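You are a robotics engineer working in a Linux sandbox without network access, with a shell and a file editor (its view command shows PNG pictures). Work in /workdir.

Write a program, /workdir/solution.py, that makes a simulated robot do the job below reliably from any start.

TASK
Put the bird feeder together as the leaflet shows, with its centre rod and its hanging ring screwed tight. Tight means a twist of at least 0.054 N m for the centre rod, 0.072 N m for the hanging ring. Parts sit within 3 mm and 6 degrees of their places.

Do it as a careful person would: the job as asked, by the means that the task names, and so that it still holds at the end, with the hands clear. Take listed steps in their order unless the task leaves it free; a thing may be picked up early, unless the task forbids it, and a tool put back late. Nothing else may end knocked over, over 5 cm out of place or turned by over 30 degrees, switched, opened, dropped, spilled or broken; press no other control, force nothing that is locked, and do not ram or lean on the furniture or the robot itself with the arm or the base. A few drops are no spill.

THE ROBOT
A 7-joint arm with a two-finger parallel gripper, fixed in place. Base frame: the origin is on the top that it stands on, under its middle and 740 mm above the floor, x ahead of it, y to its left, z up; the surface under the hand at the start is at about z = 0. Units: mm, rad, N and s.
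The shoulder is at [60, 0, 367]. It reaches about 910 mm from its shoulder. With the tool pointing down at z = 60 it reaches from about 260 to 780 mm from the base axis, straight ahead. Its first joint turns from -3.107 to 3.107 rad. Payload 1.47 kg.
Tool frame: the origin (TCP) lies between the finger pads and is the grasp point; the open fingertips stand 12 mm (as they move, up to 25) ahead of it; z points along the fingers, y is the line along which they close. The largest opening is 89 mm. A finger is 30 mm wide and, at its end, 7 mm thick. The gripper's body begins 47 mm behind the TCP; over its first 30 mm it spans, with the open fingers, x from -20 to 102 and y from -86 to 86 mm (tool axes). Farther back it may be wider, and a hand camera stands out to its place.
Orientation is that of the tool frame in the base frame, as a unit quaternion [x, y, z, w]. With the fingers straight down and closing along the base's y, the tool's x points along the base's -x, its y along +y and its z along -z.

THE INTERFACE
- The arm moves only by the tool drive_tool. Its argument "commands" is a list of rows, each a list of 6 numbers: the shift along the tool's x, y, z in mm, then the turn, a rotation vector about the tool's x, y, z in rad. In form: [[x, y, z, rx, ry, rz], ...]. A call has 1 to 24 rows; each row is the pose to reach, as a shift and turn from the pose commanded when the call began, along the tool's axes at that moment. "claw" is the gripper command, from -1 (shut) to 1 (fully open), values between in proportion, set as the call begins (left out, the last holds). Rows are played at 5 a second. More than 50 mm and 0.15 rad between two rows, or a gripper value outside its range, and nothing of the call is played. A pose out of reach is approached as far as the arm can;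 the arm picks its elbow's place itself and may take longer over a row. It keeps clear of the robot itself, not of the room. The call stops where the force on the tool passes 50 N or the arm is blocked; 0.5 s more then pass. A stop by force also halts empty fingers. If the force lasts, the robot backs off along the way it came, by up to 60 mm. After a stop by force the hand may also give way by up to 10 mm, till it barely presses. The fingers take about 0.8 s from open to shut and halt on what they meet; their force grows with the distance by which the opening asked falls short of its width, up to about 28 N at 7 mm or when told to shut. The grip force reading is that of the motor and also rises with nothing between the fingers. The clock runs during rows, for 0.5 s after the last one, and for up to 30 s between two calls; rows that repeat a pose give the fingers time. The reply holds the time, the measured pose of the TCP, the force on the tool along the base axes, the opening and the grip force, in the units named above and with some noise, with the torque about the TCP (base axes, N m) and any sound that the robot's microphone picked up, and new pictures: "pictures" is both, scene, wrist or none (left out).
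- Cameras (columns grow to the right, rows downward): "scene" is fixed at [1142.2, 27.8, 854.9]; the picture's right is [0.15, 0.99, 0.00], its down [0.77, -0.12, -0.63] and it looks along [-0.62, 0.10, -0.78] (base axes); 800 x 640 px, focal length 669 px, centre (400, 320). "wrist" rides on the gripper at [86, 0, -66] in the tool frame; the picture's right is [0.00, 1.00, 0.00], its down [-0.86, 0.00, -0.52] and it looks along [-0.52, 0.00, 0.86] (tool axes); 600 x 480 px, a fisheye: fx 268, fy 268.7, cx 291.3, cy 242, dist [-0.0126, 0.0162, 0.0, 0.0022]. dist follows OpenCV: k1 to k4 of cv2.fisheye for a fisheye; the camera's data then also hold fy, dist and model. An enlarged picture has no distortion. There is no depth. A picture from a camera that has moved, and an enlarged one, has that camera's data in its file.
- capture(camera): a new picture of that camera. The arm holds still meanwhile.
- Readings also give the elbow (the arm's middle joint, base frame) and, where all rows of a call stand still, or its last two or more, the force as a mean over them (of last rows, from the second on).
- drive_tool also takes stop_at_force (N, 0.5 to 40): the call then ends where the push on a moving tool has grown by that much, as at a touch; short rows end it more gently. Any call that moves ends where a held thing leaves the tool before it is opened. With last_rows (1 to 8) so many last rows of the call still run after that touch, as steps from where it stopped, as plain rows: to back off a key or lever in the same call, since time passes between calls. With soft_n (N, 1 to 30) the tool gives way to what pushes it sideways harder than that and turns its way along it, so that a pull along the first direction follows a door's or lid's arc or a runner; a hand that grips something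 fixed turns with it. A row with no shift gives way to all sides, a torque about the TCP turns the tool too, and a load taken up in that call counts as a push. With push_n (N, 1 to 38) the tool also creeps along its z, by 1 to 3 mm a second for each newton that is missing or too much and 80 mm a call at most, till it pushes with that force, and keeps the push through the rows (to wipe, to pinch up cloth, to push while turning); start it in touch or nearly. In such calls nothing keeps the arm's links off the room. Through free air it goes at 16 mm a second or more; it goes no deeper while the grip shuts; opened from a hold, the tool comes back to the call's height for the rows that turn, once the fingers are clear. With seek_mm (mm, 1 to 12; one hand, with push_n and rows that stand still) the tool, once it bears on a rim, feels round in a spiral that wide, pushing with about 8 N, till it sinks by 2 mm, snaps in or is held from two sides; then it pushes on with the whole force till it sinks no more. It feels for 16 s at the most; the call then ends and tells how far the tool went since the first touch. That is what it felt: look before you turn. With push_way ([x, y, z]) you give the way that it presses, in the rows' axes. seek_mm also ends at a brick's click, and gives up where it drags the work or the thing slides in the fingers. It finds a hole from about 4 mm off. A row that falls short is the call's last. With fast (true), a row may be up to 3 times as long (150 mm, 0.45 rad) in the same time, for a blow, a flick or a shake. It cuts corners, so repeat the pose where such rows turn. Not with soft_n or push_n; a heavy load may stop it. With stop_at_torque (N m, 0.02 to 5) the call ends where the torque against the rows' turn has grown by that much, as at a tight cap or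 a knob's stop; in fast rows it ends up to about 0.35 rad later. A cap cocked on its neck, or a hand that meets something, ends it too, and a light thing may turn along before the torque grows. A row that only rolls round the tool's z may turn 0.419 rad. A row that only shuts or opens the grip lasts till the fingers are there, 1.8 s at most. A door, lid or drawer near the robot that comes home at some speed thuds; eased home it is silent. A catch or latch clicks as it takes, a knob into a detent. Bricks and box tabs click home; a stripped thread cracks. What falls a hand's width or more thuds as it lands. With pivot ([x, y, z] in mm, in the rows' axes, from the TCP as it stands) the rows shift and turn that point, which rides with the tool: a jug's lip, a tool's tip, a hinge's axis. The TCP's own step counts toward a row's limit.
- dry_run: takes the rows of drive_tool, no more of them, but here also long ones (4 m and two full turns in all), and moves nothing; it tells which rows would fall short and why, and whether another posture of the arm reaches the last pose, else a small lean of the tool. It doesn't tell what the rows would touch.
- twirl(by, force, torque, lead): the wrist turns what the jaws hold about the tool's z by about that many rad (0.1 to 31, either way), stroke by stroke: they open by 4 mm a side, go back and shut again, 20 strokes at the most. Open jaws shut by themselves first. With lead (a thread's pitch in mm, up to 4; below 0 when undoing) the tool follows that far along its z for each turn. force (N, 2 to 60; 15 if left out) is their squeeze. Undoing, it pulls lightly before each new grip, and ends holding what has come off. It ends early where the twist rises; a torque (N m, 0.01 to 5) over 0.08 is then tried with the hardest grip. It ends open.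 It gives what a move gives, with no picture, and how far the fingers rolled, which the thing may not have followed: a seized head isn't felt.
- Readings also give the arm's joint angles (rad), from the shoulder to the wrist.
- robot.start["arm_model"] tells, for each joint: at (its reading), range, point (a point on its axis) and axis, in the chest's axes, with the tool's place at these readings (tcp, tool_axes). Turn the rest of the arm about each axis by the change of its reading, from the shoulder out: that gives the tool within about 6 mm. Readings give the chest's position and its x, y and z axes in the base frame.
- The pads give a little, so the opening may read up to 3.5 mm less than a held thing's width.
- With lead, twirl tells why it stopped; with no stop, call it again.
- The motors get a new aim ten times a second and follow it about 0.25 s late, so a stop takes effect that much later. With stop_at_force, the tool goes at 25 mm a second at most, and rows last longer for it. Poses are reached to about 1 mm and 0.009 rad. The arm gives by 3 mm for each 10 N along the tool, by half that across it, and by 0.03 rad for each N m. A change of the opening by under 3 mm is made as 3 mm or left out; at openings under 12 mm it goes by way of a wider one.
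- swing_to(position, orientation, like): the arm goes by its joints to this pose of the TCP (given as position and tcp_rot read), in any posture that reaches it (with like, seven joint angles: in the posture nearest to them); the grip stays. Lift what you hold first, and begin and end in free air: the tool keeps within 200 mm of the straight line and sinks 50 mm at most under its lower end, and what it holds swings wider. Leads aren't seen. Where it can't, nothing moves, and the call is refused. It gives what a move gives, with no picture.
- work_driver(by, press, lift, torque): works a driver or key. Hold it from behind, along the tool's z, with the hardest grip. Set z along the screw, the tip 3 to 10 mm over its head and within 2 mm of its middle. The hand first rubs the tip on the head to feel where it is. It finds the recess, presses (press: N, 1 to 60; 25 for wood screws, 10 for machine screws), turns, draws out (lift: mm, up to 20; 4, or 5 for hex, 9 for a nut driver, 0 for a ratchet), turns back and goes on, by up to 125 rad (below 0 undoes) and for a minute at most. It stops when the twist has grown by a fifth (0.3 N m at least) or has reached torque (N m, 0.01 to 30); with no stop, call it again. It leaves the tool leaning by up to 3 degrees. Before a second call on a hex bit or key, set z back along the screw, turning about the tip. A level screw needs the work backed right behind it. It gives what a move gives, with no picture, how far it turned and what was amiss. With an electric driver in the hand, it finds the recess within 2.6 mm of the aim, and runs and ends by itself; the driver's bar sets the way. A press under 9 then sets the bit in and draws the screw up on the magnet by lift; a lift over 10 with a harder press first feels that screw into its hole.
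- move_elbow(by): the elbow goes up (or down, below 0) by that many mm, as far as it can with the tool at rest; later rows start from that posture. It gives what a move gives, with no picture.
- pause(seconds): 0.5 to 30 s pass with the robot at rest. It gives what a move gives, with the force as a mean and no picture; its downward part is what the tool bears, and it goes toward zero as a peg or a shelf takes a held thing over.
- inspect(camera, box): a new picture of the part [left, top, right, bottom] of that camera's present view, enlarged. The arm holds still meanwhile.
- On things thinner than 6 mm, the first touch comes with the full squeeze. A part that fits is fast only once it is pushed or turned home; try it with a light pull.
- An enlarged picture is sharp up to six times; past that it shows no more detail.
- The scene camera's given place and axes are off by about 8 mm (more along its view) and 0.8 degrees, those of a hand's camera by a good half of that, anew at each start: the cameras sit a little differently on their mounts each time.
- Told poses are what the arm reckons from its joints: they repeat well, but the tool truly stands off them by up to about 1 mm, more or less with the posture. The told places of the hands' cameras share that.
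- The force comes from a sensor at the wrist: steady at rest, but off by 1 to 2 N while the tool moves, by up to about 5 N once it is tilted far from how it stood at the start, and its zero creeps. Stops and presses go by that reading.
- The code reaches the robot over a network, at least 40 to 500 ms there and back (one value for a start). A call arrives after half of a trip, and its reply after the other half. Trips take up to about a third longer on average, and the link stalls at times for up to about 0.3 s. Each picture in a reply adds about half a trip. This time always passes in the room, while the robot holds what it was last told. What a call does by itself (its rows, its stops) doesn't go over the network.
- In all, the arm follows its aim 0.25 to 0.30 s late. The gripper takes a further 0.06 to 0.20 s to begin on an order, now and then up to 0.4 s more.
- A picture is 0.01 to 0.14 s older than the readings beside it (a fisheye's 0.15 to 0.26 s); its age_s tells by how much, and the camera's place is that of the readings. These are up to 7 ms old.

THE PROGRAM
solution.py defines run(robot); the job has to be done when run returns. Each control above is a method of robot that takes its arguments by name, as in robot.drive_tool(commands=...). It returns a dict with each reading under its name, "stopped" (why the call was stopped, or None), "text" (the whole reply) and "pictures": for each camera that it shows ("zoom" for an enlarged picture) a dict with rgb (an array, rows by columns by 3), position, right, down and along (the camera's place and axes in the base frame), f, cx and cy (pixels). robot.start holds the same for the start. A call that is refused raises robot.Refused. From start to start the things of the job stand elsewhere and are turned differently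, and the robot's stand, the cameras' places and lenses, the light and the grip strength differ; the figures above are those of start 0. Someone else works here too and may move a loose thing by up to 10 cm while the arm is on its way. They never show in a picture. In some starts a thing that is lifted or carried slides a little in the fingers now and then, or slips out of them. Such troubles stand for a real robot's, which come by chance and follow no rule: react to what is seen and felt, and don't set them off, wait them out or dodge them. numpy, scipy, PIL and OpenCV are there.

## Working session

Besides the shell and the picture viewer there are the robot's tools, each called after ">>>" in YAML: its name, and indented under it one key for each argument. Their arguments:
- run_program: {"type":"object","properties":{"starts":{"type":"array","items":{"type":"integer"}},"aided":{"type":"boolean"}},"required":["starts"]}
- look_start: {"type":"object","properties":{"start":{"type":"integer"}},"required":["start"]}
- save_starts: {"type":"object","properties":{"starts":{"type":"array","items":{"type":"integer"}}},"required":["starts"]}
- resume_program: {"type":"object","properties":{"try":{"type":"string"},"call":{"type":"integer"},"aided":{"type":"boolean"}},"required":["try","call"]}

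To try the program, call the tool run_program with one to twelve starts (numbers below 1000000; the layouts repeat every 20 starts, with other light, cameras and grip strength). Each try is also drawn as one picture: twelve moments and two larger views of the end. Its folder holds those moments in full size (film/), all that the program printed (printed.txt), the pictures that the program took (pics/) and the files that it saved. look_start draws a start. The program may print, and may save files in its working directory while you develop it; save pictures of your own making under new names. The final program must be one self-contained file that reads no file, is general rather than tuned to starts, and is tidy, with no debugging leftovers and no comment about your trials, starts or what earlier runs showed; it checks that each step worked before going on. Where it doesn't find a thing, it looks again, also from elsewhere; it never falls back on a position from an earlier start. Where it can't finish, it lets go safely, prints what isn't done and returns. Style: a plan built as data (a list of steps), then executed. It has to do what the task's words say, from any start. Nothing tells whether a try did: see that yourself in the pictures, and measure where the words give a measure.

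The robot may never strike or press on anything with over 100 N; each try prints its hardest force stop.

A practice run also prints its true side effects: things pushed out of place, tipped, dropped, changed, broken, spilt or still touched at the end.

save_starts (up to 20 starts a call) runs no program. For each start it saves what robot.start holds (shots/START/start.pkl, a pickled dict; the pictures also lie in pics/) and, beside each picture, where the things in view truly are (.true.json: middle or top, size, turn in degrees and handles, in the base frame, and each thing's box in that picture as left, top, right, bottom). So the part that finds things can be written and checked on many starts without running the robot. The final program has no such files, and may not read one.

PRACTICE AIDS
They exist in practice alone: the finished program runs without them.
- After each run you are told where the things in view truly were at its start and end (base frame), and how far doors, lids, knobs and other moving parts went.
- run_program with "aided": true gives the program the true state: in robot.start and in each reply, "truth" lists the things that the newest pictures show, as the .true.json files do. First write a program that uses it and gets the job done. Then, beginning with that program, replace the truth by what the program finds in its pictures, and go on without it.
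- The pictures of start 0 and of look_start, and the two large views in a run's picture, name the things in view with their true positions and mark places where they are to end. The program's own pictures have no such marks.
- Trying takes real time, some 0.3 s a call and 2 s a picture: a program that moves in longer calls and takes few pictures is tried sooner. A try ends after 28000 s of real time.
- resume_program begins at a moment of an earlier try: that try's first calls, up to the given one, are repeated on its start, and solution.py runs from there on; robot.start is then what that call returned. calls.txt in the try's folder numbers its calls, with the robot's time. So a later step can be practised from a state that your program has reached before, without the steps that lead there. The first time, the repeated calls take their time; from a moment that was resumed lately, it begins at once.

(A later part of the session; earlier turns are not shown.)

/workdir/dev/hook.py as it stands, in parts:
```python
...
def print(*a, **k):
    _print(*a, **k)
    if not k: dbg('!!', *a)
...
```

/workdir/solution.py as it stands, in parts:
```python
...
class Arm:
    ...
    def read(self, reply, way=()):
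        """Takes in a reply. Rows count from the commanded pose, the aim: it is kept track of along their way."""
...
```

```bash
cd /workdir; cat src/c_vision.py
```

```text
# ---------------------------------------------------------------- seeing

class View:
    """A picture with the pose of its camera (x right, y down, z ahead).

    tint is the table's colour in it; slack tells by how much its place may be off against the other pictures'.
    """

    def __init__(self, picture, tool=None, mount=None, covers=(), tint=(-0.08, 0.08, 0)):
        self.rgb, self.tint, self.slack = picture["rgb"], tint, 0.0
        self.focal = np.array([picture["f"], picture.get("fy", picture["f"])])
        self.middle = np.array([picture["cx"], picture["cy"]])
        self.bend = picture.get("dist") if picture.get("model") == "fisheye" else None
        self.size = np.array(self.rgb.shape[1::-1])
        self.tool, self.covers = tool, list(covers)
        self.pose = told_pose(picture) if tool is None else tool @ mount
        self.tones = np.sqrt(self.rgb.astype(np.float32) + 4) * 16
        self.tones *= 170 / np.percentile(self.tones, 75)
        self.cache = {}
        self.open = self.inside(np.dstack(np.meshgrid(*map(np.arange, self.size)))).astype(np.float32)

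    @property
    def eye(self):
        return self.pose[:3, 3]

    def pixels(self, local):
        """Picture places of points given in the camera's frame."""
        if self.bend is None:
            flat = local[..., :2] / np.maximum(local[..., 2:], 1e-3)
        else:
            out = norm(local[..., :2], axis=-1, keepdims=True) + 1e-9
            angle = np.arctan2(out, local[..., 2:])
            flat = local[..., :2] / out * angle * np.polyval([*self.bend[::-1], 1], angle ** 2)
        return self.middle + self.focal * flat

    def project(self, points):
        return self.pixels((points - self.eye) @ self.pose[:3, :3])

    def inside(self, pixels, margin=4):
        within = ((pixels > margin) & (pixels < self.size - 1 - margin)).all(-1)
        if self.bend is not None:
            within &= norm(pixels - self.middle, axis=-1) < 1.07 * self.focal[0] - margin
        return within

    def scale(self, point):
        """Pixels to a millimetre at a point."""
        offset = point - self.eye
        return self.focal[0] / max(norm(offset) if self.bend is not None else offset @ self.pose[:3, 2], 1.0)

    def blurred(self, sigma):
        sigma = round(max(sigma, 0.8), 1)
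        if sigma not in self.cache:
            self.cache[sigma] = cv2.GaussianBlur(self.tones, (0, 0), sigma)
        return self.cache[sigma]

    def colours(self):
        """Red and blue against green, and the brightness against the picture's, as logarithms."""
        logs = np.log(cv2.GaussianBlur(self.rgb.astype(np.float32), (0, 0), 1.0) + 6)
        green = logs[..., 1:2]
        return np.concatenate([logs[..., [0, 2]] - green, green - np.percentile(green, 65)], -1)

    def likeness(self, kind):
        """From 0 to 1, how much each pixel has the colour of a kind of part."""
        if kind not in self.cache:
            middle, spread = COLOURS[kind]
            self.cache[kind] = np.exp(-0.5 * (((self.colours() - self.tint - middle) / spread) ** 2).sum(-1)).astype(np.float32)
        return self.cache[kind]

    def without(self, bodies):
        """A copy in which a search passes over the bodies."""
        view = copy.copy(self)
        view.open = self.open.copy()
        for body in (*self.covers, *bodies):
            for solid in body.shape.solids:
                local = carry(inv(self.pose) @ body.pose, solid.points)
                local = local[local[:, 2] > 0.3 * norm(local, axis=1)]
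                if len(local) > 2 and solid.vertices[:, 2].max() > body.shape.floor:
                    hull = cv2.convexHull(self.pixels(local).round().astype(np.int32))
                    cv2.fillConvexPoly(view.open, hull, 0)
                    cv2.polylines(view.open, [hull], True, 0, 2)
        return view

    def sees(self, points, covers=()):
        seen = self.inside(self.project(points))
        for body in (*self.covers, *covers):
            if not body.shape.clear and seen.any():
                seen[seen] = ~body.hides(points[seen], self.eye)
        return seen


def told_pose(picture):
    u, _, v = np.linalg.svd(np.array([picture["right"], picture["down"], picture["along"]]).T)
    return pose(picture["position"], u @ v)


def sample(image, pixels):
    """The image's values at any array of picture places."""
    flat = np.clip(pixels, -1e4, 1e4).reshape(-1, 2).astype(np.float32)
    grid = np.resize(flat, (len(flat) // 2048 + 1, 2048, 2))
    values = cv2.remap(image, grid, None, cv2.INTER_LINEAR, borderMode=cv2.BORDER_REPLICATE)
    return values.reshape(grid.shape[0] * 2048, -1)[:len(flat)].reshape(*pixels.shape[:-1], -1)


def visible_edges(body, view, covers, spacing=6.0):
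    """The body's edge points that the view shows, so many pixels apart or more, with their normals in the picture."""
    eye, step = carry(inv(body.pose), view.eye), max(spacing / view.scale(body.centre), 0.8)
    points, ways = body.shape.outline(eye, step)
    shown = ~body.shape.hides(points, eye)
    points, ways = carry(body.pose, points[shown]), ways[shown] @ body.pose[:3, :3].T
    course = (view.project(points + 0.1 * step * ways) - view.project(points)) / 0.1
    shares = np.minimum(norm(course, axis=1) / spacing, 1) * view.sees(points, covers)
    kept = np.diff(np.cumsum(shares).round(), prepend=0) > 0
    return points[kept], unit(course[kept])[:, ::-1] * (-1, 1)


@dataclass
class Match:
    """Edge points of a body and where one view shows edges next to them."""
    points: np.ndarray
    normals: np.ndarray
    pixels: np.ndarray
    weights: np.ndarray
    scale: float

    def misses(self, view, points):
        return ((view.project(points) - self.pixels) * self.normals).sum(-1) / self.scale


def match_edges(body, view, covers, window):
    points, normals = visible_edges(body, view, covers)
    scale = view.scale(body.centre)
    if not len(points):
        return Match(points, normals, normals, np.zeros(0), scale)
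    pixels, reach = view.project(points), max(window * scale, 1.5)
    steps = np.arange(-reach - 1, reach + 1.01, 0.5)
    across = pixels[:, None] + steps[:, None] * normals[:, None]
    course = (normals[:, ::-1] * (1, -1))[:, None]
    profile = np.mean([sample(view.blurred(0.8), across + k * course) for k in (-2, 0, 2)], 0)
    slope, steps = norm(profile[:, 2:] - profile[:, :-2], axis=2), steps[1:-1]
    peaks = (slope[:, 1:-1] >= slope[:, 2:]) & (slope[:, 1:-1] >= slope[:, :-2])
    merit = peaks * np.sqrt(slope[:, 1:-1]) * np.exp(-0.85 * (steps[1:-1] / reach) ** 2)
    best, rows = merit.argmax(1) + 1, np.arange(len(points))
    before, top, after = (slope[rows, best + k] for k in (-1, 0, 1))
    offset = steps[best] + np.clip(0.25 * (before - after) / np.minimum(before - 2 * top + after, -1e-6), -0.3, 0.3)
    weights = np.clip((top - 1.8) / 4, 0, 1) * (merit.max(1) > 0)
    return Match(points, normals, pixels + offset[:, None] * normals, weights, scale)


def edge_hits(body, view, covers, within=0.6):
    """For each visible point of the body's outline, whether the picture has an edge there; and its normal."""
    match = match_edges(body, view, covers, 2 * within + view.slack / 2)
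    shifts = view.slack * plane_grid((1, 1), 1 / 3).reshape(-1, 3)[:, :2] if view.slack else np.zeros((1, 2))
    near = abs(match.misses(view, match.points) - shifts @ match.normals.T) < max(within, 0.8 / match.scale)
    return max(np.minimum(2 * match.weights, 1) * near, key=np.sum), match.normals


def borne_out(body, views, covers=(), within=0.6):
    return np.concatenate([edge_hits(body, view, covers, within)[0] for view in views])


def evidence(body, view, covers):
    """The outline's points that a picture bears out, less the others. Many that run the same way count as a few."""
    hits, normals = edge_hits(body, view, covers)
    return ((2 * hits - 1) * np.minimum(14 / (abs(normals @ normals.T) > 0.97).sum(1), 1)).sum()


def support(body, views, covers=(), within=0.6):
    """The share of the body's visible outline that the pictures bear out."""
    hits = borne_out(body, views, covers, within)
    return hits.sum() / max(len(hits), 25)


def fit_outlines(sightings, placed, size, windows, first=None):
    """Fits some numbers, each expected near 0 with a spread of 1, to edges in pictures.

    sightings holds (shape, view, covers); placed(numbers) gives the pose of each shape.
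    first holds the poses at which edges are sought the first time, if other than these.
    """
    change = np.zeros(size)
    for window in windows:
        poses, first = first or placed(change), None
        matches = [match_edges(Body(shape, at), view, covers, window) for (shape, view, covers), at in zip(sightings, poses)]
        points = [carry(inv(at), match.points) for at, match in zip(poses, matches)]
        trust = np.concatenate([match.weights * min(1.0, 40 / (len(match.points) + 1)) for match in matches]) / 0.2 ** 2
        if len(trust) < 6:
            break

        def misses(numbers):
            return np.concatenate([match.misses(view, carry(at, local)) for match, (_, view, _), at, local
                                   in zip(matches, sightings, placed(numbers), points)])

        for _ in range(4):
            miss = misses(change)
            slopes = np.array([(misses(change + 1e-3 * step) - miss) / 1e-3 for step in np.eye(size)]).T
            weights = trust / (1 + (miss / max(0.35 * window, np.median(abs(miss)))) ** 2)
            change -= np.linalg.solve(slopes.T * weights @ slopes + np.eye(size), slopes.T @ (weights * miss) + change)
    return change


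def nudge(numbers, freedom):
    change = numbers * np.array(freedom, float)
    return pose(change[:3], change[3:])


def refine(body, views, freedom, covers=(), axes=None, windows=(1.6, 1.1, 0.8, 0.6)):
    """The body, moved to fit the pictures.

    freedom holds the expected errors in three shifts and three turns along axes;
    these are the base frame's, at the body's middle, if left out.
    """
    axes = pose(body.centre) if axes is None else axes

    def moved(numbers):
        return axes @ nudge(numbers[:6], freedom) @ inv(axes) @ body.pose

    def placed(numbers):
        at = moved(numbers)
        return [shifted(at, view.slack * view.pose[:3, :2] @ shift) for view, shift in zip(views, numbers[6:].reshape(-1, 2))]

    sightings = [(body.shape, view, covers) for view in views]
    return Body(body.shape, moved(fit_outlines(sightings, placed, 6 + 2 * len(views), windows)))


def best_fit(body, rivals, views, freedom, covers, axes=None, lead=12):
    """The body as fitted where it is, and its support.

    A rival place wins if it fits worse in no view, and better by a margin that grows, up to lead, the less likely it is.
    """
    axes = pose(body.centre) if axes is None else axes
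    fits = [refine(start, views, freedom, covers, axes) for start in (body, *rivals)]
    merits = np.array([[evidence(fit, view, covers) for view in views] for fit in fits])
    gains = merits - merits[0]
    changes = [inv(axes) @ fit.pose @ inv(body.pose) @ axes for fit in fits]
    surprises = np.array([norm(np.r_[change[:3, 3], turn_of(change)] / freedom) ** 2 for change in changes])
    margins = gains.sum(1) + 2 * np.minimum(gains, 0).sum(1) - np.clip(1.5 * (surprises - surprises[0]), 4, lead)
    dbg("merits", merits.round(0).tolist(), np.array([norm(fit.vertices - fits[0].vertices, axis=1).max() for fit in fits[1:]]).round(1)) if len(rivals) > 1 and margins.max() > -4 else 0
    best = fits[margins.argmax() if margins.max() > 0 else 0]
    return best, support(best, views, covers)


def refit(body, views, freedom, covers, reach, swing):
    """Fits a body anew around its place; one that leans a little is also tried upright."""
    upright = [Body(body.shape, level(body.pose, body.pose[2, 3]))] if 0.002 < lean(body.pose) < 0.05 else []
    rivals = [search(start, views, reach, swing, covers, finest=0.7) for start in (body, *upright)]
    return best_fit(body, rivals, views, freedom, covers)


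def contrasts(body, views, covers, shifts, step):
    """For each shift of the body and each point of its outline, how strongly the picture changes across it."""
    columns = [np.zeros((len(shifts), 1))]
    for view in views:
        reach = max(0.6 * step * view.scale(body.centre), 1.2)
        points, normals = visible_edges(body, view, covers, max(7.0, 2 * reach))
        if len(points):
            pixels, image = view.project(points + shifts[:, None]), view.blurred(0.45 * reach)
            change = norm(sample(image, pixels + reach * normals) - sample(image, pixels - reach * normals), axis=2)
            columns.append(change / (change + 14) * sample(view.open, pixels)[..., 0])
    return np.hstack(columns)


def turned(body, pivot, rotation):
    return Body(body.shape, pose(pivot, rotation) @ pose(-pivot) @ body.pose)


def best_of(bodies, views, covers, shifts, step):
    """Of some bodies, each tried at some shifts, the one whose outline shows best."""
    best = -np.inf, None
    for body in bodies:
        merits = (contrasts(body, views, covers, shifts, step) - 0.25).sum(1)
        best = max(best, (merits.max(), Body(body.shape, shifted(body.pose, shifts[merits.argmax()]))), key=score)
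    return best[1]


def grid(reach, step):
    count = int(np.ceil(reach / step - 1e-6))
    return np.arange(-count, count + 1) * step


def plane_grid(reach, step):
    x, y = np.meshgrid(grid(reach[0], step), grid(reach[1], step))
    return np.stack([x, y, 0 * x], -1)


def search(body, views, reach, swing=0.0, covers=(), axes=None, finest=1.0):
    """Slides and turns the body in the x-y plane of axes to where its outline shows best."""
    axes = pose(body.centre) if axes is None else axes
    pivot, step = carry(inv(body.pose), axes[:3, 3]), max(finest, reach / 10, body.shape.radius * swing / 24)
    while True:
        turns = [turned(body, carry(body.pose, pivot), angle * axes[:3, 2]) for angle in grid(swing, 1.5 * step / body.shape.radius)]
        body = best_of(turns, views, covers, plane_grid((reach, reach), step).reshape(-1, 3) @ axes[:3, :3].T, step)
        if step <= finest:
            return body
        reach, swing = 1.5 * step, min(swing, 2 * step / body.shape.radius)
        step = max(finest, step / 2.5)


def at_best_range(body, view, reach):
    """Moves the body toward the camera or away from it, to where its outline has the size that the picture shows."""
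    sight = unit(body.centre - view.eye)
    bodies = [Body(body.shape, shifted(body.pose, length * sight)) for length in grid(reach, 1.5)]
    return search(best_of(bodies, [view], (), plane_grid((5, 5), 1.0).reshape(-1, 3), 1.0), [view], 2, 0.03, finest=0.7)


def register(view, body, reach, covers=()):
    """Corrects the pose of a picture that is up to reach off, so that it shows a body where that is."""
    axes, pixel = pose(body.centre, view.pose[:3, :3]), max(1 / view.scale(body.centre), 0.5)
    seen = search(body, [view], reach, reach / 1000, covers, axes, 1.4 * pixel)
    freedom = reach * np.array([1, 1, 1, 0.002, 0.002, 0.002])
    seen = refine(seen, [view], freedom, covers, axes, pixel * np.array([4, 4, 3, 3, 2, 2, 1.5]))
    view.pose = body.pose @ inv(seen.pose) @ view.pose


def green_spots(view):
    """Where on the table a picture shows the largest green patches."""
    points = plane_grid((700, 900), 6.0) + (400, 0, 14)
    green, pixels = np.clip((view.tint - view.colours())[..., :2].min(-1) / 0.15, 0, 1), view.project(points)
    green = cv2.GaussianBlur(sample(green.astype(np.float32), pixels)[..., 0] * view.inside(pixels), (0, 0), 7.5)
    for _ in range(3):
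        spot = points.reshape(-1, 3)[green.argmax()]
        green[norm(points - spot, axis=2) < 130] = 0
        yield spot * (1, 1, 0)


def colouring(body, views, kind, shifts=np.zeros((1, 3))):
    """For each shift of the body, how much its inside has the colour of its kind in every picture."""
    points = carry(body.pose, body.shape.core) + shifts[:, None]
    shares = [sample(view.likeness(kind) * view.open, view.project(points))[..., 0].mean(1) for view in views]
    return np.mean(shares, 0)


def resting(kind, tilt, yaw, place):
    """A loose part tipped about its x axis, with its middle over a place on which it rests."""
    body = Body(SHAPES[kind], spin(yaw) @ pose(rotation=(tilt, 0, 0)))
    body.pose = shifted(body.pose, place - (*body.centre[:2], body.vertices[:, 2].min()))
    return body


def hunt(kind, views, middle, reach, tilt):
    """The likeliest places of a loose part within reach of a point."""
    shape, step = SHAPES[kind], 4.0
    shifts, finds = plane_grid((reach, reach), step).reshape(-1, 3), []
    period = 2 * np.pi if tilt else 2 * np.pi / len(KINDS[kind].turns)
    for yaw in np.arange(0, period, min(1.6 * step / shape.radius, 0.5)):
        body = resting(kind, tilt, yaw, middle)
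        colour = 0.15 + colouring(body, views, kind, shifts)
        near = np.argsort(-colour)[:len(shifts) // (1 if kind in ("pane", "rod") else 12)]
        edges = [contrasts(body, views, (), some, step).mean(1) for some in np.array_split(shifts[near], len(near) // 3000 + 1)]
        scores = colour[near] * np.concatenate(edges) ** 2
        finds += [(scores[k], Body(shape, shifted(body.pose, shifts[near[k]]))) for k in np.argsort(-scores)[:6]]
    chosen = []
    for _, body in sorted(finds, key=score, reverse=True):
        if len(chosen) < 3 and not any(alike(body, other) for other in chosen):
            chosen.append(body)
    return chosen


def alike(a, b):
    return norm(a.centre - b.centre) < 0.5 * a.shape.radius and a.pose[:3, 2] @ b.pose[:3, 2] > 0.7


def lean_into_place(body, views, covers, reach):
    """Fits a part that may lie in any way: it is turned about one axis after another, and slid all ways each time."""
    for step, swing in ((reach / 4, 0.3), (reach / 7, 0.15), (0.7, 0.06)):
        shifts = np.array(list(itertools.product(grid(4 * step, step), repeat=3)))
        for axis in (UP, *around(UP, 4)[:2] @ turn((0, 0, heading(body.pose))).T):
            turns = [turned(body, body.centre, angle * axis) for angle in grid(swing, 1.3 * step / body.shape.radius)]
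            body = best_of(turns, views, covers, shifts[shifts[:, 2] >= min(-2 * step - body.vertices[:, 2].min(), 0)], step)
    return refine(body, views, (1.5, 1.5, 1.5, 0.04, 0.04, 0.04), covers, windows=(1.2, 0.9, 0.7, 0.6))


def by_its_ends(body, views, covers):
    """The body, slid along its length if its ends then show clearly better."""
    def merit(slide):
        return sum(evidence(Body(body.shape, shifted(body.pose, slide * body.lengthwise)), view, covers) for view in views)

    slide = max(grid(20, 1.0), key=lambda slide: merit(slide) - 8 * (slide != 0))
    return Body(body.shape, shifted(body.pose, slide * body.lengthwise))
```

```bash
cd /workdir; sed -i '/^from scipy.optimize import least_squares$/d' src/a_geom.py; grep -n least_squares src/*.py dev/hook.py dev/x1.py; ./build.sh; python3 -m pyflakes solution.py 2>&1 | head; cat > /tmp/unused.py <<'E'
import ast,re,collections
src=open('/workdir/solution.py').read(); t=ast.parse(src)
words=collections.Counter(re.findall(r'[A-Za-z_]\w*',src))
for n in ast.walk(t):
    if isinstance(n,(ast.FunctionDef,ast.ClassDef)) and words[n.name]<2 and not n.name.startswith('__'): print('unused def',n.name)
    if isinstance(n,(ast.Import,ast.ImportFrom)):
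        for a in n.names:
            nm=(a.asname or a.name)
            if words[nm]<2: print('unused import',nm)
for n in t.body:
    if isinstance(n,ast.Assign):
        for x in ast.walk(n.targets[0]):
            if isinstance(x,ast.Name) and words[x.id]<2: print('unused const',x.id)
for f in ast.walk(t):
    if isinstance(f,ast.FunctionDef):
        st={x.id for x in ast.walk(f) if isinstance(x,ast.Name) and isinstance(x.ctx,ast.Store)}|{a.arg for a in f.args.args}
        ld={x.id for x in ast.walk(f) if isinstance(x,ast.Name) and isinstance(x.ctx,ast.Load)}
        u=st-ld-{'_','self'}
        if u: print('unused local',f.name,u)
attrs=collections.Counter((x.attr,type(x.ctx).__name__) for x in ast.walk(t) if isinstance(x,ast.Attribute))
for (a,c) in attrs:
    if c=='Store' and (a,'Load') not in attrs: print('attr never read',a)
print('dbg' in src, 'xyz' in src, max(map(len,src.splitlines())), sum(len(l)>130 for l in src.splitlines()))
E
python3 /tmp/unused.py; cat dev/x1.py | head -60
```

```text
2185 solution.py
python3.13: No module named pyflakes
False False 138 7

def _save(job, tag):
    _pk.dump(dict(things={n: b.pose for n, b in job.things.items()}, mount=job.arm.mount, tint=job.arm.tint, feeder=job.sight.feeder, call=_CALLS[0] + _STATE.get('call0', 0),
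                  wrist={k: v for k, v in _LOG[0]['pic'].items()}, scene=job.arm.scene.pose, scene_pic=_STATE['scene_pic']), open('state_%s.pkl' % tag.replace(' ', ''), 'wb'))
    print('==', tag, 'call', _CALLS[0] + _STATE.get('call0', 0), 'real %.0f' % (_time.time() - _T0))
_T0 = _time.time()
def dev_main(robot):
    if RESUME:
        st = _pk.load(open(RESUME, 'rb')); robot.start.setdefault('pictures', {})['wrist'] = st['wrist']; _STATE['call0'] = st['call']
    job = Job(robot)
    if RESUME:
        job.things.update({n: Body(SHAPES[kind_of(n)], p) for n, p in st['things'].items()}); job.arm.mount = st['mount']; job.arm.tint = st['tint']; job.sight.feeder[:] = st['feeder']; _STATE['scene_pic'] = st['scene_pic']; job.arm.scene = View(st['scene_pic']); job.arm.scene.pose = st['scene']
    else:
        job.survey(); _STATE['scene_pic'] = _LOG[job.arm.scene.index]['pic']; _save(job, 'survey')
    for step in PLAN:
        if LAST == 'survey': return
        if step.name not in job.sight.feeder:
            job.fit(step); _save(job, step.name)
            if step.name == LAST: return
    print('review', job.sight.review())
```

```bash
cd /workdir; cp -r src src_v8; ./b end
```

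```text
2282 solution.py
```

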